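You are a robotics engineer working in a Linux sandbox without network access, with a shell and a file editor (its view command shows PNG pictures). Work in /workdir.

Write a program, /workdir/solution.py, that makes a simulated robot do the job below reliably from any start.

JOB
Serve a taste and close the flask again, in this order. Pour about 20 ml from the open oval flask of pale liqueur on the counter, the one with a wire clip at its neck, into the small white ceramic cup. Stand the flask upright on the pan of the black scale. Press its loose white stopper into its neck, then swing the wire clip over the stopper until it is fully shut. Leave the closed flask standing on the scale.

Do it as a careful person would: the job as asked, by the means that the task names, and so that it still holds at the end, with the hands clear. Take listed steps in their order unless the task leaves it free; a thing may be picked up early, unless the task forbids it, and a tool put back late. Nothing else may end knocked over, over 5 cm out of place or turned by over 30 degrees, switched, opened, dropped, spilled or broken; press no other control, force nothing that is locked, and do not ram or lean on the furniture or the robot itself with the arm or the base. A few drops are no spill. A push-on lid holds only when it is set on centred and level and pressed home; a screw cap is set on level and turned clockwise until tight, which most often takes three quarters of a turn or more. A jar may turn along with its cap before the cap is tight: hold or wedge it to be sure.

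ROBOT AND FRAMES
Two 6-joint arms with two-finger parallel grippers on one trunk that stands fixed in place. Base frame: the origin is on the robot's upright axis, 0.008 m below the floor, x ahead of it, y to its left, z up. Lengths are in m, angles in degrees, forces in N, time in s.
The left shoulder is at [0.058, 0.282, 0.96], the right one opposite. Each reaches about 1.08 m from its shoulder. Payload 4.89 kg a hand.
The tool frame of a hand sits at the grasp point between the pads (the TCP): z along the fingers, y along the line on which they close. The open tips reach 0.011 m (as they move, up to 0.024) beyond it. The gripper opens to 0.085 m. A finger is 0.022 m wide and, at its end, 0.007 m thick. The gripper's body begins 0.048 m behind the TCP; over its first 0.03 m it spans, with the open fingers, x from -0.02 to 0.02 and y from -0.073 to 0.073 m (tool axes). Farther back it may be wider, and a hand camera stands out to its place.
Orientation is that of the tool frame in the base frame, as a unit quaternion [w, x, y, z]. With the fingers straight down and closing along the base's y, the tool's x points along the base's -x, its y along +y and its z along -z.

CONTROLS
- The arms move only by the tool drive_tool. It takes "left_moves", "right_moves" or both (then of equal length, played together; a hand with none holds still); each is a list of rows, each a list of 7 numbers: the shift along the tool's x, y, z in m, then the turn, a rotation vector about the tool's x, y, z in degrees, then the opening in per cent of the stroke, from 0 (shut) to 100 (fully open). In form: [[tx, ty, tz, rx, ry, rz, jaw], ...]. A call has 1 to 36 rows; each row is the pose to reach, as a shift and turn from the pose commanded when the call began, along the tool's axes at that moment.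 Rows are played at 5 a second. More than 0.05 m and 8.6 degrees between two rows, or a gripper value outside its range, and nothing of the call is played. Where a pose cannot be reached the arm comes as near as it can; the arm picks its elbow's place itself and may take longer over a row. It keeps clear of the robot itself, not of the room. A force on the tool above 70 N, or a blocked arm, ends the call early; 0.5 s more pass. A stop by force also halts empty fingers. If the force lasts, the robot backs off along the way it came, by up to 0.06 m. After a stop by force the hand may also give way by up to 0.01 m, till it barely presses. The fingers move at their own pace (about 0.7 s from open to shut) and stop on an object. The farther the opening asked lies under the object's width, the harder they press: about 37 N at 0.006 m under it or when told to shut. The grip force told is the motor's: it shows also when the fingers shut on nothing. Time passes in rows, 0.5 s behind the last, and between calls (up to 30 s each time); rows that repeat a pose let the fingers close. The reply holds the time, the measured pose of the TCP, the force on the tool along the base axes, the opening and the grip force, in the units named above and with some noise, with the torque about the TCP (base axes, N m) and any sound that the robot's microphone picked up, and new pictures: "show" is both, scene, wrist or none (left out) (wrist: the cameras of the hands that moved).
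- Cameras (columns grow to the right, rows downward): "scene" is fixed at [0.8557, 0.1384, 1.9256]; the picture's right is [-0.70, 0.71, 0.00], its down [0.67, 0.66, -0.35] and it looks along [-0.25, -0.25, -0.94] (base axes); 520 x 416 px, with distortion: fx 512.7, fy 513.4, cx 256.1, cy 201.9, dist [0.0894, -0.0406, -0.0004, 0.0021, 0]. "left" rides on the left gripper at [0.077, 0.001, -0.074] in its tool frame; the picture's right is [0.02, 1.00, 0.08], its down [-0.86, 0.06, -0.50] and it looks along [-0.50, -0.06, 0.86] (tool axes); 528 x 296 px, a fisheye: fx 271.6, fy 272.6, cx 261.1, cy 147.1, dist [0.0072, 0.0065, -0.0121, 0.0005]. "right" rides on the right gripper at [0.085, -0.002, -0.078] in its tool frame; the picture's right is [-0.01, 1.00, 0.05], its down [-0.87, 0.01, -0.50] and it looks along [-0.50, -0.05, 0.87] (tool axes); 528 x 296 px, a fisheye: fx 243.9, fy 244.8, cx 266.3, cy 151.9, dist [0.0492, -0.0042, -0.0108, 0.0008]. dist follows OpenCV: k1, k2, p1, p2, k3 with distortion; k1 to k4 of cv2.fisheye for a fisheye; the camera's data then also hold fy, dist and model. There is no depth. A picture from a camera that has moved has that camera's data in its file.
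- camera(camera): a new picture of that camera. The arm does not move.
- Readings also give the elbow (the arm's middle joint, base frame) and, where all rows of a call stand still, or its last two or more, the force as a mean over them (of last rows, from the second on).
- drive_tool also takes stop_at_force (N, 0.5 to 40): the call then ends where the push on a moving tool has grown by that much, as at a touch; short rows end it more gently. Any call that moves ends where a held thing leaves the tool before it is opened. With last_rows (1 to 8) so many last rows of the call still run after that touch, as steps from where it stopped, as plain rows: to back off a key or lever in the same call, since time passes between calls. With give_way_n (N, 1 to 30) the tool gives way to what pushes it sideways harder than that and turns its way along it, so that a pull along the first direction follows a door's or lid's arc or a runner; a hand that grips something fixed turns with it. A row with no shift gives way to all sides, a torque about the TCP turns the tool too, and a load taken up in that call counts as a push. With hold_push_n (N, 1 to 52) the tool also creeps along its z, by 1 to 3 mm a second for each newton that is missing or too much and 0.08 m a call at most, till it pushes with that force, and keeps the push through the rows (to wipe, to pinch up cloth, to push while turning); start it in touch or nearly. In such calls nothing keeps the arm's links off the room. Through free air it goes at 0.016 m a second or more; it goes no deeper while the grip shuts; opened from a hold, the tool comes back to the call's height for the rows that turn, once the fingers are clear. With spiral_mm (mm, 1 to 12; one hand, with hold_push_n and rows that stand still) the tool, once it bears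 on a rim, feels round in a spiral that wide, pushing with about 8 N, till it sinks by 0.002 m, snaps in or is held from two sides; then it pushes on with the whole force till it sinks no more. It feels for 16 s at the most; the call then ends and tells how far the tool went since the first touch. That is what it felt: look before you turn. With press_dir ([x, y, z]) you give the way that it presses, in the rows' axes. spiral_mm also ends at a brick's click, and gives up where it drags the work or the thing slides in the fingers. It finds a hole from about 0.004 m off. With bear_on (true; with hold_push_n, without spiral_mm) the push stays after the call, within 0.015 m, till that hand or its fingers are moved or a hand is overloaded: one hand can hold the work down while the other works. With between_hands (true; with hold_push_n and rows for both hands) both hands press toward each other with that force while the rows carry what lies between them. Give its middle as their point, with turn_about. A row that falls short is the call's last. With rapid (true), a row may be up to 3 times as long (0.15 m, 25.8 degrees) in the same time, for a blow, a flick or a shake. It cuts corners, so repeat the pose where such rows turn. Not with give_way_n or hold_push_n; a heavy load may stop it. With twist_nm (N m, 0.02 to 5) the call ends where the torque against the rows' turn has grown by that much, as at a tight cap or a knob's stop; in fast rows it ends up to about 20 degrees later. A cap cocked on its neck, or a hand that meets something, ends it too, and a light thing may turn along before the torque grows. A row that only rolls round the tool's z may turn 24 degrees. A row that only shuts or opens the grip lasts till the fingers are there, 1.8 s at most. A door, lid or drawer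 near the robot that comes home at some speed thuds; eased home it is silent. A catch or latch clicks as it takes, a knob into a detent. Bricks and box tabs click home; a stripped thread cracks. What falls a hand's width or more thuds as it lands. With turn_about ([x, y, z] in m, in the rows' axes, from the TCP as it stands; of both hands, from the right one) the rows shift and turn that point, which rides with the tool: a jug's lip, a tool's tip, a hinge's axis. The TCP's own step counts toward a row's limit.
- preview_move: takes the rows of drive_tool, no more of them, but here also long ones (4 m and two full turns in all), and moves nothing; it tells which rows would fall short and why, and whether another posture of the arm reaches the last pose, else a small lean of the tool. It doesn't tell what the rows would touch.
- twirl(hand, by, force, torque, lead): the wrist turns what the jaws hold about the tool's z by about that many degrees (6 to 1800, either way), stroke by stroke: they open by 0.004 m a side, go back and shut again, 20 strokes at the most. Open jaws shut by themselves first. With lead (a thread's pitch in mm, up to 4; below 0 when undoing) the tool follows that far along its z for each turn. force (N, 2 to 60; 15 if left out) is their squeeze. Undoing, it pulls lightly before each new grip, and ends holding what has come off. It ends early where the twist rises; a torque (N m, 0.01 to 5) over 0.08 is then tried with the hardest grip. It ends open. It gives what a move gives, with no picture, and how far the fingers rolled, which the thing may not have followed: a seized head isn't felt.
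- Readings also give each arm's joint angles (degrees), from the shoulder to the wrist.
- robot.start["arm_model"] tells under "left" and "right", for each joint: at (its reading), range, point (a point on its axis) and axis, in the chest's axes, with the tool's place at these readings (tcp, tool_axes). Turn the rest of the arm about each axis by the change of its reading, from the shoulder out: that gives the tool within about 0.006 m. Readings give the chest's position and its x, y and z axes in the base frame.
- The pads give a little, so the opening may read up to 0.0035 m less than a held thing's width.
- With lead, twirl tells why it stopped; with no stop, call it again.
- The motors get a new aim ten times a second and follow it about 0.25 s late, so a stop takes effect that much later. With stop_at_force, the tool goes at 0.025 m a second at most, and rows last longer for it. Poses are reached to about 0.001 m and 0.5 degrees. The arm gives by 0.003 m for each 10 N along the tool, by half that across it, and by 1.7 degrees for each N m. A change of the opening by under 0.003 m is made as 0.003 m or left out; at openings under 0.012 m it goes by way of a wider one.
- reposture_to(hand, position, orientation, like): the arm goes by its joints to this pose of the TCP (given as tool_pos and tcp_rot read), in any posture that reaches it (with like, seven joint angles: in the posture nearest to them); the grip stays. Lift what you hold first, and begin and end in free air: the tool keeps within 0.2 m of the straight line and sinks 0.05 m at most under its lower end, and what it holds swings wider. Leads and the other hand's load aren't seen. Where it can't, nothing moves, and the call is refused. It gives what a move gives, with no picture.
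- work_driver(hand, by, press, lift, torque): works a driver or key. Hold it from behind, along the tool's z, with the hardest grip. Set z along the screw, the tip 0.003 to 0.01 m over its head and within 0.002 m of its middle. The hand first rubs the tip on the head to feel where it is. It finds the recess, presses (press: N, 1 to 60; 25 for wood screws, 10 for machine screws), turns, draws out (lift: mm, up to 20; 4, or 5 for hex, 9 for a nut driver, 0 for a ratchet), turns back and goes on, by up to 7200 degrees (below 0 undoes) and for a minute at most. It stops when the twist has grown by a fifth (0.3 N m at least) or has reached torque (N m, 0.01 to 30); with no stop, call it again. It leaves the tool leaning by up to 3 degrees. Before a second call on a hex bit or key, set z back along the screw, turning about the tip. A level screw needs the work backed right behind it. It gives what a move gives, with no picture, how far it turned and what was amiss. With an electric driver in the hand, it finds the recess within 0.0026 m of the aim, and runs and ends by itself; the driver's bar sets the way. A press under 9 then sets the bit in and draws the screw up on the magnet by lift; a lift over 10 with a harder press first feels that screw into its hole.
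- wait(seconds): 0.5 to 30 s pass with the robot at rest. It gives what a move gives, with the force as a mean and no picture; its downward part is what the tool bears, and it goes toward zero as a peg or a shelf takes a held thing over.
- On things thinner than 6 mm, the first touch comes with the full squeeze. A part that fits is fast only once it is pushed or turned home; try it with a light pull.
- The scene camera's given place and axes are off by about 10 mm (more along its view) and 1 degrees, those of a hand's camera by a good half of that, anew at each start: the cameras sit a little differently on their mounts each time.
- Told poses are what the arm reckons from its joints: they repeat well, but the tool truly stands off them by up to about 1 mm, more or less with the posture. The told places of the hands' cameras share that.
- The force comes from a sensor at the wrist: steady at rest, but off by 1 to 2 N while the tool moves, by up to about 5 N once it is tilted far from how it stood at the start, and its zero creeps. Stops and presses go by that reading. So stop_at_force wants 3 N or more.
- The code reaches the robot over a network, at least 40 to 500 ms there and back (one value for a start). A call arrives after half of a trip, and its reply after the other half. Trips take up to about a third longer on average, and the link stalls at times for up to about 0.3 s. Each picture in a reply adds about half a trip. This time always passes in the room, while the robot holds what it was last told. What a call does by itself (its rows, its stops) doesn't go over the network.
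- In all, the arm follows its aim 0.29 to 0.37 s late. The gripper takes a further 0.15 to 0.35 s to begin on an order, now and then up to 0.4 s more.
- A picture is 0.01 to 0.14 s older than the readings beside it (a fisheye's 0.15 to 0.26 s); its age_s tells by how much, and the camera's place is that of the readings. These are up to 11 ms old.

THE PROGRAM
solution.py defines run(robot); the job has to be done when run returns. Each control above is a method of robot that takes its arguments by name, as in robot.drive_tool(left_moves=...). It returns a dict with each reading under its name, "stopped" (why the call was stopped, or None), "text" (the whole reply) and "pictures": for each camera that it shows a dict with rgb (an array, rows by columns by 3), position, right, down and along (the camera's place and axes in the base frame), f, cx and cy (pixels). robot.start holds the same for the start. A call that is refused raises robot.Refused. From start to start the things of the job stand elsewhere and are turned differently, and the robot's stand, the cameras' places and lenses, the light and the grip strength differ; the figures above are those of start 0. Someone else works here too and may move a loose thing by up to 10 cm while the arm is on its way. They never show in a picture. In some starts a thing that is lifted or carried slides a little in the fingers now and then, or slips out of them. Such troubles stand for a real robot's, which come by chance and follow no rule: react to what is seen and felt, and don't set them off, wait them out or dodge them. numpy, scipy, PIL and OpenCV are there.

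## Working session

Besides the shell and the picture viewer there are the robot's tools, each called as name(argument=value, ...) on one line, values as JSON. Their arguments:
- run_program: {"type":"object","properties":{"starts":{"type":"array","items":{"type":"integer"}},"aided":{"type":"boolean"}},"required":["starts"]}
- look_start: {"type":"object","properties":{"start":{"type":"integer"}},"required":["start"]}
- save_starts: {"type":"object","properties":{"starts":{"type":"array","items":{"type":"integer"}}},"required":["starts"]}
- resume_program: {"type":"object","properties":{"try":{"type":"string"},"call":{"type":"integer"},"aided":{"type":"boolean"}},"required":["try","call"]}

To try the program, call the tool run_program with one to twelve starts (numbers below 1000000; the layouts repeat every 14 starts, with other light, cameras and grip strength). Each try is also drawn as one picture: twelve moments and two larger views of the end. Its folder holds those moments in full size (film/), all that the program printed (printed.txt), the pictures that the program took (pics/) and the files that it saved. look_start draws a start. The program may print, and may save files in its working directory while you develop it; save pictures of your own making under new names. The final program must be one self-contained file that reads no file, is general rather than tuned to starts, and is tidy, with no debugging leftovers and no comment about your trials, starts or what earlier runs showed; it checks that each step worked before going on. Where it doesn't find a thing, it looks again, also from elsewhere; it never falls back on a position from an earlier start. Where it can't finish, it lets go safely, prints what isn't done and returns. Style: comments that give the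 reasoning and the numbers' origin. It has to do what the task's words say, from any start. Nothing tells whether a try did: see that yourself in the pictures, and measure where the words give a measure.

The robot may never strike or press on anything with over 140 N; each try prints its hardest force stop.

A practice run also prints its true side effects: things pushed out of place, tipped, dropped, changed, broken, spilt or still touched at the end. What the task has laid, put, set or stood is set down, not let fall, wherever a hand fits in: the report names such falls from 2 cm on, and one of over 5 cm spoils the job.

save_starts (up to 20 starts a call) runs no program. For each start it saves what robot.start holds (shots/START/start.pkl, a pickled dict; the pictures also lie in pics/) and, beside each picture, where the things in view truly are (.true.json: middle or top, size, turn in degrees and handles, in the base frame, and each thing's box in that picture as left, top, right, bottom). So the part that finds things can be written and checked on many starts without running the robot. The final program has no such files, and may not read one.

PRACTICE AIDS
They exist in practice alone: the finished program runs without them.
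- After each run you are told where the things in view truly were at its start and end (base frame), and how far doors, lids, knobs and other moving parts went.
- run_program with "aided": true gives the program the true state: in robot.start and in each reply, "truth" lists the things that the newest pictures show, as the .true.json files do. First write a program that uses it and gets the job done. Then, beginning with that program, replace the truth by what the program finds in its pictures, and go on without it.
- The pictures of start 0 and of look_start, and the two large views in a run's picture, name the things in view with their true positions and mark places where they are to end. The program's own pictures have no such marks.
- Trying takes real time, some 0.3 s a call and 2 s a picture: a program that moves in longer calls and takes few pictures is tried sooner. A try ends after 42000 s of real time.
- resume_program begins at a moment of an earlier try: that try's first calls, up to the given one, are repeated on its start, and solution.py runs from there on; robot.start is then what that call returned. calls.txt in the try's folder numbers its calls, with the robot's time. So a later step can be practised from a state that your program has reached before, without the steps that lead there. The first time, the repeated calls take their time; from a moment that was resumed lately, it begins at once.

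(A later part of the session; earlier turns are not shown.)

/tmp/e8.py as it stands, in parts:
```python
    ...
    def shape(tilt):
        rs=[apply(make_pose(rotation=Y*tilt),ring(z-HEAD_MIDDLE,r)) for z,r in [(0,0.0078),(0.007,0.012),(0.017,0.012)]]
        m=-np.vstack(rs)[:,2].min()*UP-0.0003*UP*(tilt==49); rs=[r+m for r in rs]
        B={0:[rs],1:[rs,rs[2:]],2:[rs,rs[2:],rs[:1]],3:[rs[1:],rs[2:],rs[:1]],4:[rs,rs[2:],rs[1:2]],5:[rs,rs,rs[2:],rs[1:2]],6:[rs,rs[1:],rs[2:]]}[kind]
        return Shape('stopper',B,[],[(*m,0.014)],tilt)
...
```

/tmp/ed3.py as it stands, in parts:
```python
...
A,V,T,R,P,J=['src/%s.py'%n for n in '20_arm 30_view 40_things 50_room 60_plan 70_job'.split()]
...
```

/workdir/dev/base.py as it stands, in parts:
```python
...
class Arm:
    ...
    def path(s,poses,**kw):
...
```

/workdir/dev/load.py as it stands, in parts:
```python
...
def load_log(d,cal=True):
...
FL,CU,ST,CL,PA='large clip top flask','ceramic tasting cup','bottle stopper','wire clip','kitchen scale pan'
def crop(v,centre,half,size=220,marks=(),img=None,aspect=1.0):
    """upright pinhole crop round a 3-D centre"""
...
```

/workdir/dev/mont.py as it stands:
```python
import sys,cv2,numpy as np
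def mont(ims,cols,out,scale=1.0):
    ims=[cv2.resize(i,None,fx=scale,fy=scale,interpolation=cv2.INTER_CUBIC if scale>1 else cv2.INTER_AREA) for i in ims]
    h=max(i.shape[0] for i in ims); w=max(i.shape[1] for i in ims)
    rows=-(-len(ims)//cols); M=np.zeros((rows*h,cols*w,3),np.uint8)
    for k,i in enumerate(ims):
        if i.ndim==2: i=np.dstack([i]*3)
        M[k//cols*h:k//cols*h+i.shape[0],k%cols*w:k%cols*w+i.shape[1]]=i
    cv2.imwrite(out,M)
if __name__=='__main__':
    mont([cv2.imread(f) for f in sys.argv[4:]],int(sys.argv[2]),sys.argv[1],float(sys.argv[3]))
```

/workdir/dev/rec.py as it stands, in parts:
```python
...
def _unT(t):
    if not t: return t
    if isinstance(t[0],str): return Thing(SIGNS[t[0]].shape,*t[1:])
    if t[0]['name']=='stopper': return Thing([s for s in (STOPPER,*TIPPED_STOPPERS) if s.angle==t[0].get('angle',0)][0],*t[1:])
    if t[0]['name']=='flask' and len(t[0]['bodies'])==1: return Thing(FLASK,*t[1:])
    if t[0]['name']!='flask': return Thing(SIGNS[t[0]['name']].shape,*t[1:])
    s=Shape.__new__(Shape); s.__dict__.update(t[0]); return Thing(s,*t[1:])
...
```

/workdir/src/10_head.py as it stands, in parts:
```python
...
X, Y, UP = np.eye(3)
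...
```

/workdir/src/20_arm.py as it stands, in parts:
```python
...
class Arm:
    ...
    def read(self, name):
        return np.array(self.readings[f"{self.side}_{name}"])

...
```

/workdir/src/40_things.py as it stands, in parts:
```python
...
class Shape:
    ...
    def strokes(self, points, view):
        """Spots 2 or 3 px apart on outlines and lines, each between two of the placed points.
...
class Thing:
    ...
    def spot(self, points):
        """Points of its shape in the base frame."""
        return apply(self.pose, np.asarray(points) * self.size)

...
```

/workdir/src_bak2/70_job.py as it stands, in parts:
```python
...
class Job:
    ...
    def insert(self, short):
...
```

```bash
cd /workdir && cat src/70_job.py
```

```text
# ------------------------------------------------------------------------------------- the job

TASTE = 20.0                                     # ml
ENOUGH = TASTE - 0.6                             # one more dip would add about 2 ml
TRIES = 5                                        # for each step


class Job:
    """The steps. Each one checks its result; after a Trouble and recover() it can begin again."""

    def __init__(self, robot):
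        self.room = Room(robot)
        self.left, self.right = self.room.arms
        self.grip = None                         # on the flask, while it is carried
        self.stopper = None                      # in the right hand's frame, while it is carried
        self.poured = 0.0                        # ml, as last read
        self.taken = {}                          # by arm: what it carries, as that stood before

    @staticmethod
    def clasp(arm, width, name, opening=0.0):
        """Shut the fingers on a thing, the last bit from near by so as not to knock it."""
        arm.grip(width + 0.009)
        too_wide = arm.grip(opening) - width
        if not -0.005 < too_wide < 0.003 or arm.read("grip_force") < 3:   # the pads give 3.5 mm
            arm.grip(width + 0.02)
            raise Trouble(f"the fingers didn't get hold of the {name}")

    # ---- the flask

    def hold_flask_for(self, purpose):
        """Get the flask into a grip for which `purpose` has a plan, and return that plan."""
        for _ in range(3):
            if not self.grip:
                self.lift_flask(choose_grip(self.room, purpose))
            now = (self.room, self.grip, self.grip.arm.pose)
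            merit, plan = purpose(*now)
            if merit:
                return plan
            merit, rest = plan_rest(purpose, *now)
            self.set_flask_down(rest if merit else self.taken[self.grip.arm].pose)
        raise Trouble("the flask can't be gripped as needed")

    def lift_flask(self, grip):
        room, arm = self.room, grip.arm
        arm.grip(GRIP_OPENING)
        room.travel(arm, approach(holding(grip, room.things["flask"].pose), 1), grip.flipped)
        for share in (0.55, 0):
            room.confirm("flask", room.looks(arm))
            arm.move(approach(holding(grip, room.things["flask"].pose), share))
        self.clasp(arm, grip.width, "flask")
        self.grip, self.taken[arm] = grip, room.things.pop("flask")
        arm.load = grip.flask.spheres()
        arm.nudge(UP * LIFT)
        self.inspect_grip()
        if apart(grip.flask.pose, self.grip.flask.pose)[0] > 0.03:       # the pads are off its flat
            self.set_flask_down(self.taken[arm].pose)
            raise Trouble("the flask slid too far in the fingers")

    def track_flask(self, views, height):
        """Note how the flask now sits between the pads, along which it can slide and turn; most
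        of all its axis at this height. Returns by how much it has turned."""
        tool = self.grip.arm.pose
        thought = self.grip.flask.at(tool @ self.grip.flask.pose)
        closing = np.abs(self.grip.flask.pose[1, :3]).round()           # along the flask's axes
        spans = (*(0.008 * (1 - closing)), *(8 * closing), 0)
        guesses = []
        for slide, turn in itertools.product(np.arange(5) * -0.012, (-12, 0, 12)):
            guess = thought.changed([0, 0, slide, *(turn * closing), 0])
            guess = fit(guess, views, spans, rounds=(1,))
            guesses.append((guess.support - 0.04 * bool(slide or turn), guess))
        seen = fit(best_of(guesses), views, spans)
        if seen.support < 0.3 * SIGNS["flask"].least:                    # the hand hides half of it
            raise Trouble("the flask can't be seen in the fingers")
        turn = apart(thought.pose, seen.pose)[1]
        if turn < 4:                             # glass and liqueur show two outlines, 3 mm apart
            slide = seen.spot(UP * height) - thought.spot(UP * height)
            seen, turn = thought.at(shifted(thought.pose, slide)), 0.0
        self.grip = self.grip._replace(flask=seen.at(np.linalg.inv(tool) @ seen.pose))
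        self.grip.arm.load = self.grip.flask.spheres()
        return turn

    def inspect_grip(self):
        """Look at the upright flask with the other hand, to know where its foot is."""
        room, arm = self.room, self.grip.arm
        views = room.look_round(room.other(arm), apply(arm.pose, self.grip.flask.spot(UP * 0.1)), 2)
        self.track_flask(views + [room.look(arm)], 0)
        return views

    def set_flask_down(self, pose):
        room, arm = self.room, self.grip.arm
        room.travel(room.other(arm), room.other(arm).home)
        room.travel(arm, lifted(self.grip, pose))
        room.confirm("scale", self.inspect_grip())
        tool = holding(self.grip, pose)
        # Down till the surface has taken over the flask's weight of 3 N, at last at 5 mm a second.
        heights = [*np.arange(arm.pose[2, 3] - tool[2, 3], 0.012, -0.003),
                   *np.arange(0.012, -0.015, -0.001)]
        arm.move(shifted(tool, UP * heights[0]), SLOW)
        if not arm.follow([shifted(tool, UP * height) for height in heights], stop_at_force=4):
            arm.nudge(UP * LIFT)
            raise Trouble("the flask met no surface to stand on")
        arm.grip(arm.gap + 0.006)                # it settles on its foot, still caged
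        arm.grip(GRIP_OPENING)
        room.things["flask"], self.grip, arm.load = self.grip.flask.at(pose), None, NOTHING
        arm.move(approach(arm.pose, 1))
        room.confirm("flask", room.looks(arm))
        room.travel(arm, arm.home)

    # ---- pouring

    def pour(self):
        if self.poured > ENOUGH:
            return
        room = self.room
        pour, lookout = self.hold_flask_for(plan_pour)
        arm, watcher = self.grip.arm, room.other(self.grip.arm)
        room.travel(watcher, watcher.home)
        room.travel(arm, pour_start(room, self.grip, pour))
        watcher.grip(STROKE)
        room.travel(watcher, lookout.pose, lookout.flipped)
        room.confirm("cup", room.looks(watcher))
        self.fill_cup(pour, watcher)
        self.read_cup(room.look(watcher))
        if self.poured < TASTE - 2:
            raise Trouble(f"the cup holds only about {self.poured:.0f} ml")

    def read_cup(self, view):
        """Note how much the cup holds, and return how much it has gained."""
        cup = self.room.things["cup"]
        if not fit(cup, [view], (0.003, 0.003, 0, 0, 0, 0, 0)).shows:
            self.room.miss("cup")
        volume = millilitres(cup, view, placed(self.grip.arm.pose, self.grip.arm.load))
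        if volume is None or volume < self.poured - 4:
            raise Trouble("the level in the cup can't be read")
        gained, self.poured = volume - self.poured, volume
        return gained

    def fill_cup(self, pour, watcher):
        """Dip the flask for a second at a time, and read the level when it has settled.

        A steady dribble would spatter past the cup, and could only be stopped as fast as the
        network allows. As measured, a dip of d degrees past the first drop gives d * d / 4 ml,
        and each 20 ml that are gone put the first drop off by a degree."""
        room, arm = self.room, self.grip.arm

        def tipped(tilt):
            return pour_pose(room, self.grip, pour, tilt)

        dip, aim = FIRST_TILT + 6, tipped(FIRST_TILT)
        arm.move(aim)
        try:
            for _ in range(45):
                view = room.look(watcher)
                gained = self.read_cup(view)
                if self.poured > ENOUGH or dip > LAST_TILT:
                    break
                dip += 2 * (dip < 74 and not self.poured)                # here a degree gives little
                gained = max(gained, 1.0)                                # less may not show
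                wanted = np.clip(0.3 * (TASTE - self.poured), 1.6, 4)
                dip += gained / 20 + 2 * (math.sqrt(wanted) - math.sqrt(gained))
                dip -= min(self.track_flask([view], FLASK_HEIGHT), 2)    # it may tip more now
                rows = straight(aim, tipped(dip - 6), SLOW)
                rows += [tipped(dip - less) for less in (4, 2, 0, 0, 0, 2, 4, 6)]
                # Ripples make a pool look up to 2 ml fuller for about four seconds.
                arm.follow(rows + rows[-1:] * (24 if self.poured else 7), aim)
                aim = rows[-1]
        finally:
            # The lip stays over the cup till the last drop is in.
            arm.follow([tipped(dip - 6 - less) for less in range(0, 21, 3)], aim)
            arm.move(pour_start(room, self.grip, pour))

    # ---- onto the scale

    def stand(self):
        """Stand the flask where it can be closed on the pan, unless it stands there already."""
        room = self.room
        if self.grip or not self.on_pan() or Closing(room, room.things["flask"]).margin(room) <= 0:
            self.set_flask_down(self.hold_flask_for(plan_stand))

    def on_pan(self):
        x, y, z = np.abs(step_between(self.room.pan, self.room.things["flask"].pose)[0])
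        return max(x, y) < 0.052 and z < 0.008   # the pan's half, less the foot's

    @contextmanager
    def flask_held(self, height, width):
        """Hold the standing flask with the left hand, or it would tip under the right one's push.

        Gives the poses for closing it, and the right hand's picture from which they are taken."""
        room, arm = self.room, self.left
        self.face_flask(height)
        room.confirm("flask", room.looks(*room.arms))
        flask = room.things["flask"]
        arm.move(Closing(room, flask).hold(height))
        self.clasp(arm, width * flask.size, "flask")
        try:
            view = room.look(self.right, behind=arm)
            flask = fit(flask, [view], (0.004, 0.004, 0, 0, 0, 4, 0))    # the grip may shift it
            if not flask.shows:
                raise Trouble("the flask's neck can't be seen")
            yield Closing(room, flask), view
        finally:
            arm.grip(arm.gap + 0.005)            # it settles on its foot, still caged
            arm.grip(HOLD_OPENING)
            arm.move(backed(arm.pose, 0.08))

    def face_flask(self, height):
        """Bring the open left hand before the flask, and the right one's camera above it."""
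        closing = Closing(self.room, self.room.things["flask"])
        self.room.travel(self.right, closing.overlook(), flipped=False)
        if self.left.opening != HOLD_OPENING:
            self.left.grip(HOLD_OPENING)
        self.room.travel(self.left, backed(closing.hold(height), 0.08), flipped=True)

    # ---- the stopper

    def take_stopper(self):
        """See how the stopper rests, and take it."""
        room, arm, known = self.room, self.right, self.room.things["stopper"]
        room.travel(self.left, self.left.home)
        seen = lie_of(known, room.look_round(arm, known.spheres()[0, :3], 3, closely=True))
        if not seen.shows:
            room.miss("stopper")
        room.things["stopper"] = seen
        grasp = plan_stopper(room)
        arm.grip(STOPPER_OPENING)
        room.travel(arm, backed(seen.pose @ grasp, 0.07), flipped=False)
        for back in (0.03, 0):
            room.confirm("stopper", room.looks(arm))
            arm.move(backed(room.things["stopper"].pose @ grasp, back), SLOW, stop_at_force=5)
        self.clasp(arm, 2 * STOPPER_RADIUS, "stopper")
        seen = self.taken[arm] = room.things.pop("stopper")
        head = seen.pose @ make_pose(seen.shape.spheres[0, :3], Y * seen.shape.angle)
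        self.stopper = Thing(STOPPER, np.linalg.inv(arm.pose) @ backed(head, HEAD_MIDDLE))
        arm.load = self.stopper.spheres()
        arm.move(backed(arm.pose, 0.07), SLOW)

    def lay_stopper(self):
        room, arm = self.room, self.right
        place, pose = plan_laying(room, self.stopper)
        room.travel(self.left, self.left.home)
        room.travel(arm, shifted(pose, UP * 0.025))
        arm.move(shifted(pose, UP * -0.002), (0.003, 1), stop_at_force=3)
        arm.grip(STOPPER_OPENING)
        room.things["stopper"] = Thing(STOPPER, make_pose(place))
        self.stopper, arm.load = None, NOTHING
        arm.move(backed(pose, 0.07), SLOW)

    def hold_stopper_upright(self):
        for _ in range(5):                       # from its top onto its side, then onto its plug
            if not self.stopper:
                self.take_stopper()
            if self.taken[self.right].shape is STOPPER:
                return
            self.lay_stopper()
        raise Trouble("the stopper doesn't stay upright")

    def plug(self):
        room, arm = self.room, self.right
        self.stand()
        self.hold_stopper_upright()
        with self.flask_held(BODY_HOLD, FLASK_THICKNESS) as (closing, view):
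            seen = fit(self.stopper.at(arm.pose @ self.stopper.pose), [view],
                       (0.008, 0, 0.012, 0, 0, 0, 0))                    # it may have slid
            if seen.shows:
                self.stopper = seen.at(np.linalg.inv(arm.pose) @ seen.pose)
            snapped = self.press_stopper(closing.seat(self.stopper.pose))
            if snapped:
                arm.grip(STOPPER_OPENING)
                self.stopper, arm.load = None, NOTHING
                room.things["flask"].shape = flask_shape(plugged=True)
            arm.nudge(UP * 0.03)
        if not snapped:
            self.lay_stopper()                   # it may sit askew in the fingers by now
            raise Trouble("the stopper didn't snap in")

    def press_stopper(self, seat):
        arm, snaps = self.right, self.right.times_heard("snap")
        arm.move(shifted(seat, UP * 0.02), SLOW)
        arm.move(shifted(seat, UP * 0.002), (0.003, 1), stop_at_force=3)
        for force in (20, 45):                   # most often about 10 N are enough
            arm.drive([arm.row()] * 4, hold_push_n=force, spiral_mm=4,
                      press_dir=(-seat[2, :3]).tolist())
            if arm.times_heard("snap") > snaps:
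                return True
        return False

    # ---- the clip

    def clip_angle(self):
        """Look at the plugged flask with both hands, and note the clip's angle that fits best."""
        self.face_flask(BODY_HOLD)
        flask, views = self.room.things["flask"], [self.room.look(arm) for arm in self.room.arms]

        def fitted(angle, slack):
            thing = Thing(flask_shape(True, angle), flask.pose, flask.size)
            thing = fit(thing, views, (slack, slack, 0, 0, 0, 1000 * slack, 0), rounds=(1, 0.4))
            return thing.support, thing

        flask = best_of(fitted(angle, 0.005) for angle in range(0, CLIP_OPEN + 1, 5))
        angle = flask.shape.angle
        # Near level the pictures tell it poorly, and pinching too low does no harm.
        finer = [CLIP_OPEN] if angle >= 60 else range(max(0, angle - 4), angle + 5)
        flask = best_of(fitted(each, 0.001) for each in finer)
        if not flask.shows:
            self.room.miss("flask")
        self.room.things["flask"] = flask
        return flask.shape.angle

    def swing_clip(self, closing, angle):
        """Pinch the clip by its corners and lead it up its arc till it bears on the stopper."""
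        arm, width = self.right, CLIP_WIDTH * closing.flask.size
        arm.grip(width + 0.012)
        above = closing.pinch(angle)
        above[2, 3] = arm.pose[2, 3]
        arm.move(above)
        arm.move(closing.pinch(angle), SLOW, stop_at_force=5)
        free = arm.force()
        # Lightly, since the wires have to turn between the pads.
        self.clasp(arm, width, "clip", opening=width - 0.0027)
        limit = 12                               # their friction alone holds it back with 2 to 12 N
        try:
            while angle > -10:                   # the arms bend, so it lags by a degree per newton
                turn = 8 if angle > 22 else 4
                step = (closing.pinch(angle - turn) - closing.pinch(angle))[:3, 3]
                push = arm.read("force") - free
                against = -push @ unit(step)
                if angle > 22:
                    limit = max(limit, against + 4)
                if against > limit or np.linalg.norm(push) > 25:
                    break
                arm.nudge(step + 0.00025 * (push + unit(step) * against))    # yield across the arc
                angle -= turn
            arm.nudge(0.0005 * push)             # or the flask would spring back as the pads part
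        finally:
            arm.grip(width + 0.012)
            arm.nudge(UP * 0.04)

    def press_clip(self, closing):
        """Press the clip over the stopper till it clicks, which takes up to 50 N. The left hand
        holds against that right under the stopper. Both arms bend, so both advance."""
        left, right, way = self.left, self.right, closing.shutting
        right.grip(FORK_GAP * closing.flask.size)
        right.move(shifted(closing.fork(-0.02), UP * 0.03))
        right.move(closing.fork(-0.02), SLOW, stop_at_force=5)
        free, clicks = right.force(), right.times_heard("click")
        right.move(closing.fork(-0.003), (0.002, 1), stop_at_force=3)

        def advance(step):
            """Move both hands towards each other, and return the force between them."""
            rows = {}
            for arm, sign in ((right, 1), (left, -1)):
                # The push twists the left wrist and pads by 0.2 degrees a mm; turn against it.
                turn = 200 * step * (arm is left) * np.cross(way, UP)
                row = arm.row(*np.array([sign * step * way, turn]) @ arm.pose[:3, :3])
                rows[f"{arm.side}_moves"] = [row, row]
            right.note(self.room.robot.drive_tool(**rows))
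            return (free - right.read("force")) @ way

        for _ in range(26):                      # each step adds about 3.5 N
            if right.times_heard("click") > clicks or advance(0.0015) > 58:
                break
        for _ in range(13):
            if advance(-0.003) < 4:
                break
        right.nudge(-way * 0.008)
        right.nudge(UP * 0.04)
        return right.times_heard("click") > clicks

    def shut_clip(self):
        self.stand()
        angle = self.clip_angle()
        if angle > CLIP_UP:
            with self.flask_held(BODY_HOLD, FLASK_THICKNESS) as (closing, _):
                self.swing_clip(closing, angle)
            angle = self.clip_angle()
        if angle > CLIP_UP:
            raise Trouble("the clip didn't come all the way up")
        # Short of its catch it rests at 5.6 degrees; the pictures tell its angle to about 2.
        if angle <= 2 and self.right.times_heard("click"):       # a weak catch takes in the swing
            return
        with self.flask_held(LIP_HOLD, 2 * LIP_RADIUS) as (closing, _):
            clicked = self.press_clip(closing)
        if self.clip_angle() > (8 if clicked else 1):
            raise Trouble("the clip didn't click shut")

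    # ---- between the steps

    def finish(self):
        """With the hands clear, see that the closed flask still stands on the pan."""
        if not self.on_pan():
            self.stand()
        self.face_flask(BODY_HOLD)
        self.room.confirm("flask", self.room.looks(*self.room.arms))
        for arm in (self.right, self.left):
            self.room.travel(arm, arm.home)

    def recover(self):
        """Note what has slipped out, take the hands home unless they carry the flask, and look
        for whatever is missing."""
        room = self.room
        for arm in (self.right, self.left):
            if len(arm.load) and arm.grip(0) < 0.012:
                thing = self.taken[arm]
                print(f"The {thing.shape.name} has slipped out of the fingers.")
                below = make_pose((*arm.pose[:2, 3], room.counter))
                room.things[thing.shape.name] = thing.at(below)
                room.missing.add(thing.shape.name)
                arm.load = NOTHING
                if thing.shape is STOPPER:
                    self.stopper = None
                else:
                    self.grip = None
        free = [arm for arm in (self.right, self.left) if not (self.grip and self.grip.arm is arm)]
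        for arm in free:
            room.withdraw(arm)
        room.find_missing(free)

    def let_go(self):
        """Set down what is still carried, and take the hands clear."""
        if self.grip:
            self.set_flask_down(self.taken[self.grip.arm].pose)
        if self.stopper:
            self.lay_stopper()
        for arm in (self.right, self.left):
            self.room.withdraw(arm)


def succeeds(robot, action):
    try:
        action()
    except (Trouble, robot.Refused) as trouble:
        print(f"Trouble: {trouble}.")
        return False
    return True


def run(robot):
    job = Job(robot)
    steps = [("finding the things", job.room.survey), ("pouring the taste", job.pour),
             ("standing the flask on the scale", job.stand), ("pressing the stopper in", job.plug),
             ("shutting the clip", job.shut_clip), ("leaving the closed flask", job.finish)]
    for number, (_, step) in enumerate(steps):
        for _ in range(TRIES):
            if succeeds(robot, step):
                break
            succeeds(robot, job.recover)
        else:
            succeeds(robot, job.let_go)
            print("Not done: " + ", ".join(name for name, _ in steps[number:]) + ".")
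            return
    print(f"Done: the cup holds about {job.poured:.0f} ml, and the closed flask is on the scale.")
```

```bash
cd /workdir && cat dev/build.sh dev/x_full.py dev/rec.py dev/brief.py dev/ed.py dev/load.py; ls dev runs | head -100
```

```text
#!/bin/sh
cd /workdir
if [ -z "$1" ]; then cat src/*.py > solution.py; else cat src/*.py dev/rec.py "$@" > solution.py; fi
python -m py_compile solution.py && wc -l solution.py
python dev/lint.py
_run=run
def run(robot): _main(robot,_run)


# ---- dev harness
import pickle as _pk, inspect as _ins
np.set_printoptions(precision=4, suppress=True, linewidth=170)
class _Rec:
    def __init__(s, robot):
        s._r = robot; s.start = robot.start; s.Refused = robot.Refused; s.log = [('start', {}, dict(robot.start), [])]; s.truth = {}
        s._t(robot.start)
    def _t(s, r):
        for th in r.get('truth') or []: s.truth[th['name']] = th
    def __getattr__(s, name):
        f = getattr(s._r, name)
        def call(**kw):
            r = f(**kw); s._t(r)
            fr = _ins.currentframe(); st = []
            while fr: st.append(fr.f_code.co_name); fr = fr.f_back
            s.log.append((name, kw, r, [x for x in st[1:] if x!='g'][:8]))
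            if r.get('heard') or (r.get('stopped') and 'stop_at_force' not in kw): _dbg(len(s.log)-1,'EVENT',st[3:5],r.get('heard'),(r.get('stopped') or '')[:150])
            return r
        return call
    def save(s): _pk.dump(s.log, open('log.pkl', 'wb'))
import traceback, os
_FL,_CU,_ST='large clip top flask','ceramic tasting cup','bottle stopper'
def _err(robot,thing):
    nm={'flask':_FL,'cup':_CU,'stopper':_ST,'scale':'kitchen scale'}.get(thing.shape.name); t=robot.truth.get(nm)
    if not t: return ''
    c=thing.spot(UP*t['size'][2]/2); tilt=math.degrees(math.acos(min(1,thing.pose[2,2])))
    return 'err %s tilt %.1f/%s'%(np.round((c-t['centre'])*1000,1),tilt,t['tilt'])+(' yaw %.1f'%((yaw_of(thing.pose[:,0])-t['yaw']+180)%360-180) if nm==_FL and tilt<30 else '')
def _T(t): return t and (t.shape.__dict__,t.pose,t.size)
def _unT(t):
    if not t: return t
    if isinstance(t[0],str): return Thing(SIGNS[t[0]].shape,*t[1:])
    if t[0]['name']=='stopper': return Thing([s for s in (STOPPER,*TIPPED_STOPPERS) if s.angle==t[0].get('angle',0)][0],*t[1:])
    if t[0]['name']=='flask' and len(t[0]['bodies'])==1: return Thing(FLASK,*t[1:])
    if t[0]['name']!='flask': return Thing(SIGNS[t[0]['name']].shape,*t[1:])
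    s=Shape.__new__(Shape); s.__dict__.update(t[0]); return Thing(s,*t[1:])
def _state(job):
    r=job.room
    return dict(cams={k:c.__dict__ for k,c in r.cameras.items()},room={k:getattr(r,k) for k in('mounts','counter','pan_on_scale','clutter','missing','ground')},things={k:_T(t) for k,t in r.things.items()},
        taken={k.side:_T(t) for k,t in job.taken.items()},stopper=_T(job.stopper),grip=job.grip and (job.grip.arm.side,job.grip.flipped,_T(job.grip.flask),job.grip.width),arms=[(a.opening,a.load) for a in r.arms])
def _restore(job,d,k):
    S=_pk.load(open(f'/workdir/{d}/state{k}.pkl','rb')); r=job.room
    for k,c in r.cameras.items(): c.__dict__.update(S['cams'][k])
    r.__dict__.update(S['room']); r.things={k:_unT(t) for k,t in S['things'].items()}; job.taken={getattr(r,k,r.right):_unT(t) for k,t in S['taken'].items()}; job.stopper=_unT(S['stopper'])
    if S['grip']: job.grip=Grip(getattr(r,S['grip'][0]),S['grip'][1],_unT(S['grip'][2]),(S['grip']+(0.0335,))[3])
    for a,(o,l) in zip(r.arms,S['arms']): a.opening,a.load=o,l
    _pk.dump((S['cams'],r.counter),open('cal.pkl','wb'))
    r.left.force()
_LOG=[]; _FITS=[]
def _dbg(*a): _LOG.append(' '.join(str(x) for x in a))
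def _hook(robot):
    def wrap(cls,name,after=None,before=None):
        if not hasattr(cls,name): return
        f=getattr(cls,name)
        def g(self,*a,**k):
            if before: before(self,*a)
            try: r=f(self,*a,**k)
            except Exception as e:
                if not getattr(e,'seen',0): _dbg(len(robot.log)-1,name,'RAISED',repr(e))
                e.seen=1; raise
            if after: after(self,r,*a)
            return r
        setattr(cls,name,g)
    n=lambda:len(robot.log)-1
    wrap(Room,'look',lambda s,r,*a:setattr(r,'k',n()))
    f0=fit
    def fit2(thing,views,spans,*a,**k):
        r=f0(thing,views,spans,*a,**k); who=_ins.currentframe().f_back.f_code.co_name
        if who in('confirm','track_flask','flask_held','plug','read_cup') and 'rounds' not in k:
            _FITS.append((who,[v.k for v in views],_T(thing),spans,_T(r),r.support))
            if who!='read_cup': _dbg(n(),who,thing.shape.name,'sup %.2f'%r.support,'moved %.1f %.1f'%tuple(np.multiply(apart(thing.pose,r.pose),(1000,1))),_err(robot,r))
        return r
    globals()['fit']=fit2
    wrap(Room,'find',lambda s,r,name,*a:_dbg(n(),'find',name,r and 'sup %.2f size %.3f '%(s.things[name].support,s.things[name].size)+_err(robot,s.things[name])))
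    wrap(Job,'clip_angle',lambda s,r,*a:_dbg(n(),'clip',r,robot.truth.get('wire clip',{}).get('now'),'sup %.2f'%s.room.things['flask'].support,_err(robot,s.room.things['flask'])))
    wrap(Job,'read_cup',lambda s,r,*a:_dbg(n(),'cup %.1f'%s.poured,'tilt %.1f'%math.degrees(math.acos(min(1,(s.grip.arm.pose@s.grip.flask.pose)[2,2])))))
    l0=lie_of
    def lie2(s,views):
        r=l0(s,views); t=robot.truth.get(_ST,{}); _dbg(n(),'lie',r.shape.angle,'yaw %.0f'%yaw_of(r.pose[:,0]),'sup %.2f'%r.support,'true',t.get('tilt'),t.get('centre'),np.round(r.pose[:3,3],3)); _FITS.append(('lie',[v.k for v in views],_T(s),None,_T(r),r.support)); return r
    globals()['lie_of']=lie2
    c0=calibrate
    def cal2(views,cams):
        h=c0(views,cams); _pk.dump(({k:c.__dict__ for k,c in zip(('left','right','scene'),cams)},h),open('cal.pkl','wb')); return h
    globals()['calibrate']=cal2
    for st in('pour','stand','plug','shut_clip','fill_cup','recover','finish'):
        wrap(Job,st,before=lambda s,*a,st=st:(_dbg(n(),'STEP',st),_pk.dump(_state(s),open(f'state{n()}.pkl','wb'))))
def _main(robot,body):
    robot=_Rec(robot); _hook(robot)
    try: body(robot)
    except Exception: print(traceback.format_exc()[-700:])
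    finally: robot.save(); open('debug.txt','w').write('\n'.join(_LOG)+'\n'); _pk.dump(_FITS,open('fits.pkl','wb'))
import sys,re
for d in sys.argv[1:]:
    L=open(d+'/debug.txt').read().split('\n'); print('==',d)
    L=[l for l,m in zip(L,L[1:]+['']) if not('track_flask flask' in l and l.split()[:3]==m.split()[:3])]
    cups=[l.split() for l in L if re.match(r'\d+ cup ',l)]
    print('  cup',' '.join('%s@%s'%(c[2],c[4]) for i,c in enumerate(cups) if float(c[2])>0 or (i+1<len(cups) and float(cups[i+1][2])>0) or any(float(x[2])>0 for x in cups[:i]))[:400],'| clip',' '.join('/'.join(l.split()[2:4]) for l in L if re.match(r'\d+ clip ',l)))
    out=[]
    for i,l in enumerate(L):
        m=re.search(r'err \[(.*?)\]',l); s=re.search(r'sup (\S+)',l)
        big=m and max(abs(float(x)) for x in m.group(1).split())>(6 if 'track' in l else 3.5) and 'scale' not in l
        if 'RAISED' in l or ('EVENT' in l and not re.search("snap|click",l)) or big or (s and float(s.group(1))<0.16) or (i+1<len(L) and 'RAISED' in L[i+1]): out.append('   '+l[:125])
    print('\n'.join(out[:7])) if out else 0
def rep(p,old,new,n=1):
    s=open(p).read(); assert s.count(old)>=1,(p,old[:60]); assert n==0 or s.count(old)==n,(p,old[:60],s.count(old)); open(p,'w').write(s.replace(old,new))
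def between(p,a,b,new):
    s=open(p).read(); i=s.index(a); j=s.index(b,i) if b else len(s); open(p,'w').write(s[:i]+new+s[j:])
import glob,sys,pickle,json
sys.path.insert(0,'/workdir/dev')
from mont import mont
for _f in sorted(glob.glob('/workdir/src/*.py')): exec(compile(open(_f).read(),_f,'exec'),globals())
np.set_printoptions(precision=4,suppress=True,linewidth=170)
import os,time
def run_dir(n,prefix=('016','017')):
    return [d for p in prefix for d in glob.glob(f'/workdir/runs/{p}_start{n}')][0]
def new_cams(): return dict(left=Camera((0.006,0.6)),right=Camera((0.006,0.6)),scene=Camera((0.011,1.0)))
def load_log(d,cal=True):
    log=pickle.load(open(d+'/log.pkl','rb')); rd={}; truth={}; views=[]
    cams=new_cams(); h=None
    if cal:
        c,h=pickle.load(open(d+'/cal.pkl','rb'))
        for k in cams: cams[k].__dict__.update(c[k])
    arms=[Arm(None,s,rd) for s in('left','right')]
    for k,(name,kw,r,st) in enumerate(log):
        rd.update(r)
        for th in r.get('truth') or []: truth[th['name']]=th
        if name=='camera':
            c=kw['camera']; v=View(cams[c],r['pictures'][c],np.vstack([a.spheres() for a in arms])); v.truth=dict(truth); v.rd=dict(rd); v.st=st; v.k=k; v.name=c; views.append(v)
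    sp=level_grid(USUAL_HEIGHT,0.02,(0.55,1.0),(-0.5,0.5))
    for c in cams.values():
        vs=[v for v in views[:11] if v.camera is c]
        if vs and not c.wood_green: c.wood_green=np.median(np.concatenate([v.at(v.green,sp)[v.at(v.clear,sp)==1] for v in vs]))
    return views,cams,h,truth,log
def u8(v): return np.ascontiguousarray(np.clip(v.rgb if hasattr(v,'rgb') else v,0,255).astype(np.uint8)[...,::-1])
FL,CU,ST,CL,PA='large clip top flask','ceramic tasting cup','bottle stopper','wire clip','kitchen scale pan'
def crop(v,centre,half,size=220,marks=(),img=None,aspect=1.0):
    """upright pinhole crop round a 3-D centre"""
    c=np.array(centre,float); a=unit(c-v.place); r=unit(np.cross(a,UP)); dn=np.cross(a,r); W=int(size*aspect)
    g=(np.indices((size,W)).transpose(1,2,0)-[(size-1)/2,(W-1)/2])*2*half/size
    im=u8(v.at(v.rgb if img is None else img,c+g[...,:1]*dn+g[...,1:]*r)); D=np.linalg.norm(c-v.place)
    for pts,col in marks:
        q=np.reshape(pts,(-1,3))-v.place; q=q*(D/(q@a))[:,None]
        for x,y in zip(q@r*size/2/half+(W-1)/2,q@dn*size/2/half+(size-1)/2):
            if 0<=round(x)<W and 0<=round(y)<size: im[round(y),round(x)]=col
    return im
def load_old(d,n):
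    cams=new_cams(); c,h=pickle.load(open(run_dir(n)+'/cal.pkl','rb')); views=[]
    for k in cams: cams[k].__dict__.update(c[k])
    for s in pickle.load(open(d+'/shots.pkl','rb')):
        arms=[Arm(None,a,s['read']) for a in('left','right')]
        v=View(cams[s['cam']],s['pic'],np.vstack([a.spheres() for a in arms])); v.truth=s['truth']; v.rd=s['read']; v.name=s['cam']; v.tag=s['tag']; views.append(v)
    return views,h
def true_pose(v,name):
    t=v.truth[name]; return make_pose((*t['centre'][:2],t['foot_top_z'][0]),(0,0,t['yaw']))
dev:
base.py
brief.py
build.sh
calls.py
e1.py
e2.py
e3.py
e4.py
e5.py
e6.py
e7.py
ed.py
lint.py
load.py
mont.py
rec.py
t1.py
t2.py
t3.py
t4.py
t5.py
t6.py
t7.py
t8.py
t_cal.py
t_clip.py
t_fake.py
t_fits.py
t_level.py
t_lie.py
t_pale.py
t_plan.py
t_pour.py
t_pour2.py
t_press.py
t_slip.py
t_spill.py
t_survey.py
t_swing.py
t_track.py
t_w.py
t_why.py
x_fork.py
x_fork2.py
x_full.py
x_lie.py
x_spit.py
x_survey.py
x_sw.py
x_weigh.py

runs:
002_start1
003_start0
004_start0
005_start0
006_start5
007_start0
008_start0
009_start0
010_start0
011_start0
012_start0
013_start0
014_start0
016_start0
016_start1
016_start2
016_start3
016_start4
016_start5
016_start6
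017_start10
017_start11
017_start12
017_start13
017_start7
017_start8
017_start9
018_start0
018_start5
019_start15
019_start16
019_start18
019_start21
020_start15
021_start15
022_start15
023_start15
023_start16
023_start18
023_start21
024_start14
024_start18
024_start20
024_start21
024_start24
024_start26
025_start21
```

```bash
cd /workdir && ls runs | tail -12; head -c 3500 runs/030_start44/debug.txt; cat dev/t_track.py | head -40; cat dev/t_fits.py | head -30
```

```text
028_start29
028_start31
028_start36
029_start40
029_start41
029_start43
029_start44
030_start43
030_start44
030_start46
030_start47
030_start48
25 find flask sup 0.33 size 0.998 err [-0.5 -0.4  0. ] tilt 0.0/0 yaw 0.1
25 find cup sup 0.45 size 1.000 err [-0.6 -0.2 -0.8] tilt 0.0/0
25 find stopper sup 0.56 size 1.000 err [-0.9  0.5 -0.3] tilt 0.0/0
25 find scale sup 0.50 size 0.998 err [0.7 0.4 0.2] tilt 0.0/0
25 STEP pour
30 confirm flask sup 0.32 moved 0.4 0.0 err [-0.1 -0.5  0. ] tilt 0.0/0 yaw 0.2
33 confirm flask sup 0.33 moved 0.3 0.2 err [ 0.1 -0.7  0. ] tilt 0.0/0 yaw 0.0
44 track_flask flask sup 0.28 moved 0.3 0.1 err [ 0.2  1.5 -1.5] tilt 1.2/0 yaw 0.3
49 confirm cup sup 0.60 moved 0.0 0.0 err [-0.6 -0.2 -0.8] tilt 0.0/0
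49 STEP fill_cup
51 cup 0.0 tilt 56.2
51 track_flask flask sup 0.29 moved 0.8 0.7 err [ 0.8 -1.   0.6] tilt 54.7/56
53 cup 0.0 tilt 60.0
53 track_flask flask sup 0.35 moved 3.0 1.3 err [-16.   -2.3   1.5] tilt 55.8/60
55 cup 0.0 tilt 62.2
55 track_flask flask sup 0.20 moved 0.1 0.0 err [-14.9  -4.4   4.3] tilt 61.8/68
57 cup 0.0 tilt 66.0
57 track_flask flask sup 0.24 moved 2.4 0.5 err [-11.4  -5.8   5. ] tilt 66.2/71
59 cup 0.0 tilt 70.4
59 track_flask flask sup 0.23 moved 0.4 0.2 err [-9.6 -5.9  5.1] tilt 71.3/76
61 cup 5.1 tilt 72.2
61 track_flask flask sup 0.33 moved 3.0 0.9 err [ 0.1 -0.7  0.8] tilt 77.4/78
64 read_cup RAISED Trouble('the cup is not where it was')
66 STEP recover
80 find cup sup 0.55 size 1.000 err [-0.8 -0.4 -0.8] tilt 0.0/0
80 STEP pour
85 confirm cup sup 0.60 moved 0.4 0.0 err [-0.5 -0.1 -0.8] tilt 0.0/0
85 STEP fill_cup
87 read_cup RAISED Trouble("the level in the cup can't be read")
89 STEP recover
92 STEP pour
97 confirm cup sup 0.60 moved 0.0 0.0 err [-0.5 -0.1 -0.8] tilt 0.0/0
97 STEP fill_cup
99 read_cup RAISED Trouble("the level in the cup can't be read")
101 STEP recover
103 STEP pour
108 confirm cup sup 0.60 moved 0.0 0.0 err [-0.5 -0.1 -0.8] tilt 0.0/0
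108 STEP fill_cup
110 read_cup RAISED Trouble("the level in the cup can't be read")
112 STEP recover
115 STEP pour
120 confirm cup sup 0.60 moved 0.0 0.0 err [-0.5 -0.1 -0.8] tilt 0.0/0
120 STEP fill_cup
122 read_cup RAISED Trouble("the level in the cup can't be read")
124 STEP recover
135 track_flask flask sup 0.30 moved 0.8 0.3 err [ 0.3  0.7 -1.7] tilt 1.0/0 yaw -0.1
135 confirm scale sup 0.50 moved 0.0 0.0 err [0.7 0.4 0.2] tilt 0.0/0
142 confirm flask sup 0.31 moved 3.7 1.5 err [ 0.5 -1.   0. ] tilt 0.0/0 yaw -1.5
import sys; sys.path.insert(0,'dev')
from load import *
ims=[]
for d,sd,k,step,N in (('runs/021_start15','runs/019_start15',78,2,12),('runs/019_start16','runs/019_start16',79,4,14)):
    views,cams,h,truth,log=load_log(d); S=pickle.load(open(f'{sd}/state{k}.pkl','rb')); side,fl,(nm,pose,size)=S['grip']
    V=[v for v in views if 'fill_cup' in v.st and v.name not in(side,'scene')][::step][:N]
    for i,v in enumerate(V):
        tool=Arm(None,side,v.rd).pose; T=Thing(FLASK,tool@pose,size)
        s0=fit(T,[v],(0.0005,0,0.0005,0,0,0,0),rounds=(1,)).support
        F=fit(T,[v],(0.01,0.001,0.01,0,10,0,0)); R=T.pose[:3,:3]
        print(v.k,v.truth[FL]['tilt'],'true c',np.round((v.truth[FL]['centre']-T.spot(UP*0.091))@R*1000,1),'fit c',np.round((F.spot(UP*0.091)-T.spot(UP*0.091))@R*1000,1),'lip',np.round((F.spot(UP*0.182)-T.spot(UP*0.182))@R*1000,1),'rot %.1f'%step_between(T.pose,F.pose)[1][1],'sup %.2f %.2f'%(s0,F.support))
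        if i in(3,7,11):
            def pts(t):
                p=t.spot(t.shape.points); a,b,s,_=t.shape.strokes(p,v); return p[a]+(p[b]-p[a])*s[:,None]
            ims.append(crop(v,T.spot(UP*0.12),0.085,500,marks=[(pts(T),(0,0,255)),(pts(F),(255,0,0))]))
mont(ims,3,'pics/m.png')
import sys; sys.path.insert(0,'dev')
import load
from load import *
exec(open('dev/rec.py').read())
NM={'flask':FL,'cup':CU,'stopper':ST,'scale':'kitchen scale'}; R={}
for d in sys.argv[1:]:
    views,cams,h,truth,log=load_log(d); V={v.k:v for v in views}
    for who,ks,t,spans,r,sup in pickle.load(open(d+'/fits.pkl','rb')):
        if who not in('confirm','flask_held','plug'): continue
        vs=[V[k] for k in ks]; T=_unT(t); tr=vs[-1].truth.get(NM[T.shape.name])
        if not tr: continue
        for pr in(0.003,0.02,0.05):
            load.PRIOR=pr; F=fit(T,vs,spans); e=np.linalg.norm((F.spot(UP*(0.18 if who=='flask_held' else tr['size'][2]/2))-tr['centre'])[:2])*1000
            R.setdefault((who,T.shape.name,pr),[]).append((e,F.support))
for k,v in sorted(R.items()): v=np.array(v); print(k,len(v),'err mean %.1f max %.1f sup min %.2f mean %.2f'%(v[:,0].mean(),v[:,0].max(),v[:,1].min(),v[:,1].mean()))
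```

```bash
cd /workdir && export OMP_NUM_THREADS=1 && cat > dev/t_track2.py <<'EOF'
import sys; sys.path.insert(0,'dev')
import load
from load import *
exec(open('dev/rec.py').read())
d=sys.argv[1]; KS=[int(x) for x in sys.argv[2:]]
views,cams,h,truth,log=load_log(d); V={v.k:v for v in views}; ims=[]
def pts(t,v):
    p=t.spot(t.shape.points); a,b,s,_=t.shape.strokes(p,v); return p[a]+(p[b]-p[a])*s[:,None]
for who,ks,t,spans,r,sup in pickle.load(open(d+'/fits.pkl','rb')):
    if who=='track_flask' and ks[-1] in KS:
        v=V[ks[-1]]; F=_unT(r); tr=v.truth[FL]; print(ks,sup,tr['centre'],tr['tilt'],tr['yaw'],v.truth[CU]['centre'])
        ims.append(crop(v,F.spot(UP*0.12),0.11,420,marks=[(pts(F,v),(255,0,0))]))
mont(ims,3,'pics/m.png')
EOF
python dev/t_track2.py runs/030_start44 51 53 55 57 59 61
```

```text
[51] 0.2909002951961363 [0.613, 0.09, 0.956] 56 -154.0 [0.676, 0.021, 0.888]
[53] 0.352972046379 [0.619, 0.098, 0.942] 60 -153.0 [0.676, 0.021, 0.888]
[55] 0.20287030350993437 [0.628, 0.1, 0.936] 68 -141.0 [0.676, 0.021, 0.888]
[57] 0.24238792508840556 [0.627, 0.102, 0.925] 71 -139.0 [0.676, 0.021, 0.888]
[59] 0.23466741149638626 [0.621, 0.104, 0.916] 76 -137.0 [0.675, 0.018, 0.888]
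[61] 0.3304123353667646 [0.617, 0.103, 0.913] 78 -136.0 [0.674, 0.015, 0.888]
```

View /workdir/pics/m.png

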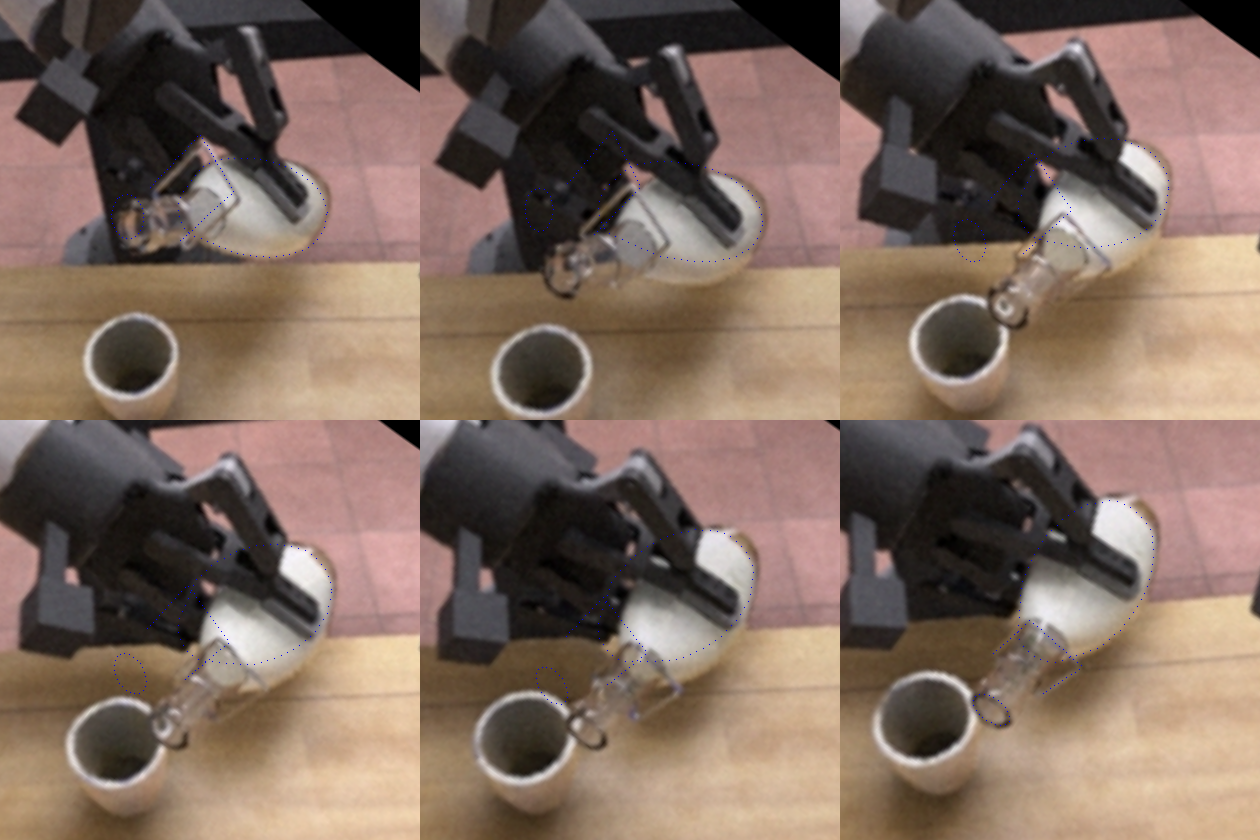

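```bash
cd /workdir && export OMP_NUM_THREADS=1 && cat dev/t_slip.py; ls -d runs/02[3-9]* runs/030* | tr '\n' ' '; python dev/t_slip.py runs/019* runs/02[3-9]* runs/030* 2>&1 | cut -c1-220 | head -90
```

```text
import sys; sys.path.insert(0,'dev')
from load import *
for d in sys.argv[1:]:
    log=pickle.load(open(d+'/log.pkl','rb')); rd={}; last={}; out=[]
    for k,(n,kw,r,st) in enumerate(log):
        rd.update(r)
        if n!='drive_tool': continue
        for t in r.get('truth') or []:
            for s in('left','right'):
                A=Arm(None,s,rd)
                if t['name'] in(FL,ST):
                    p=apply(np.linalg.inv(A.pose),t['centre']); key=(s,t['name'])
                    if A.read('grip_force')>20 and np.linalg.norm(p)<0.05 and abs(A.gap-(0.033 if t['name']==FL else 0.0235))<0.004:
                        if key in last and np.linalg.norm(p-last[key])>0.0022: out.append('%d:%s %s %s'%(k,t['name'][-5:],[x for x in st if x not in('drive','follow','move')][0],np.round(A.pose[:3,:3]@(p-last[key])*1000).astype(int)))
                        last[key]=p
                    else: last.pop(key,None)
    print(d,'; '.join(out))
runs/023_start15 runs/023_start16 runs/023_start18 runs/023_start21 runs/024_start14 runs/024_start18 runs/024_start20 runs/024_start21 runs/024_start24 runs/024_start26 runs/025_start21 runs/025_start26 runs/025_start29 runs/025_start31 runs/025_start34 runs/026_start26 runs/027_start26 runs/028_start26 runs/028_start29 runs/028_start31 runs/028_start36 runs/029_start40 runs/029_start41 runs/029_start43 runs/029_start44 runs/030_start43 runs/030_start44 runs/030_start46 runs/030_start47 runs/030_start48 runs/019_start15 
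runs/019_start16 
runs/019_start18 
runs/019_start21 
runs/023_start15 37:flask nudge [  0   0 -24]; 47:flask fill_cup [-4 -1 -3]; 53:flask fill_cup [-3 -1 -1]; 75:flask travel [ 0  0 -3]; 106:flask nudge [ -1   0 -22]; 107:flask travel [-6  3 -9]; 108:flask travel [ 0  1 -
runs/023_start16 
runs/023_start18 
runs/023_start21 
runs/024_start14 45:flask travel [-4  1 -7]; 50:flask fill_cup [-2 -1 -1]
runs/024_start18 
runs/024_start20 
runs/024_start21 
runs/024_start24 49:flask travel [-1  1 -4]; 64:flask fill_cup [ 0  2 -1]; 66:flask fill_cup [-1  3  1]
runs/024_start26 
runs/025_start21 
runs/025_start26 278:opper advance [-1  2  0]
runs/025_start29 49:flask travel [-1  1 -6]; 93:flask fill_cup [-2 -1 -1]; 153:flask fill_cup [-8 -2 -4]; 176:flask travel [-1  1 -2]; 460:opper advance [ 2 -2  1]; 461:opper advance [3 0 0]; 506:flask nudge [  0   0 -45
runs/025_start31 37:flask nudge [-3  1 -6]; 119:flask travel [-1  0 -4]; 127:flask fill_cup [ 0 -2  0]; 153:flask fill_cup [-4 -4  0]
runs/025_start34 45:flask travel [-2  1 -5]; 120:flask fill_cup [-2 -5 -1]
runs/026_start26 
runs/027_start26 
runs/028_start26 
runs/028_start29 37:flask nudge [  2  -1 -36]; 130:flask travel [ 0  1 -3]
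runs/028_start31 91:flask travel [-2  2 -6]
runs/028_start36 
runs/029_start40 
runs/029_start41 
runs/029_start43 
runs/029_start44 
runs/030_start43 
runs/030_start44 
runs/030_start46 
runs/030_start47 49:flask travel [ 0  0 -4]
runs/030_start48 
```

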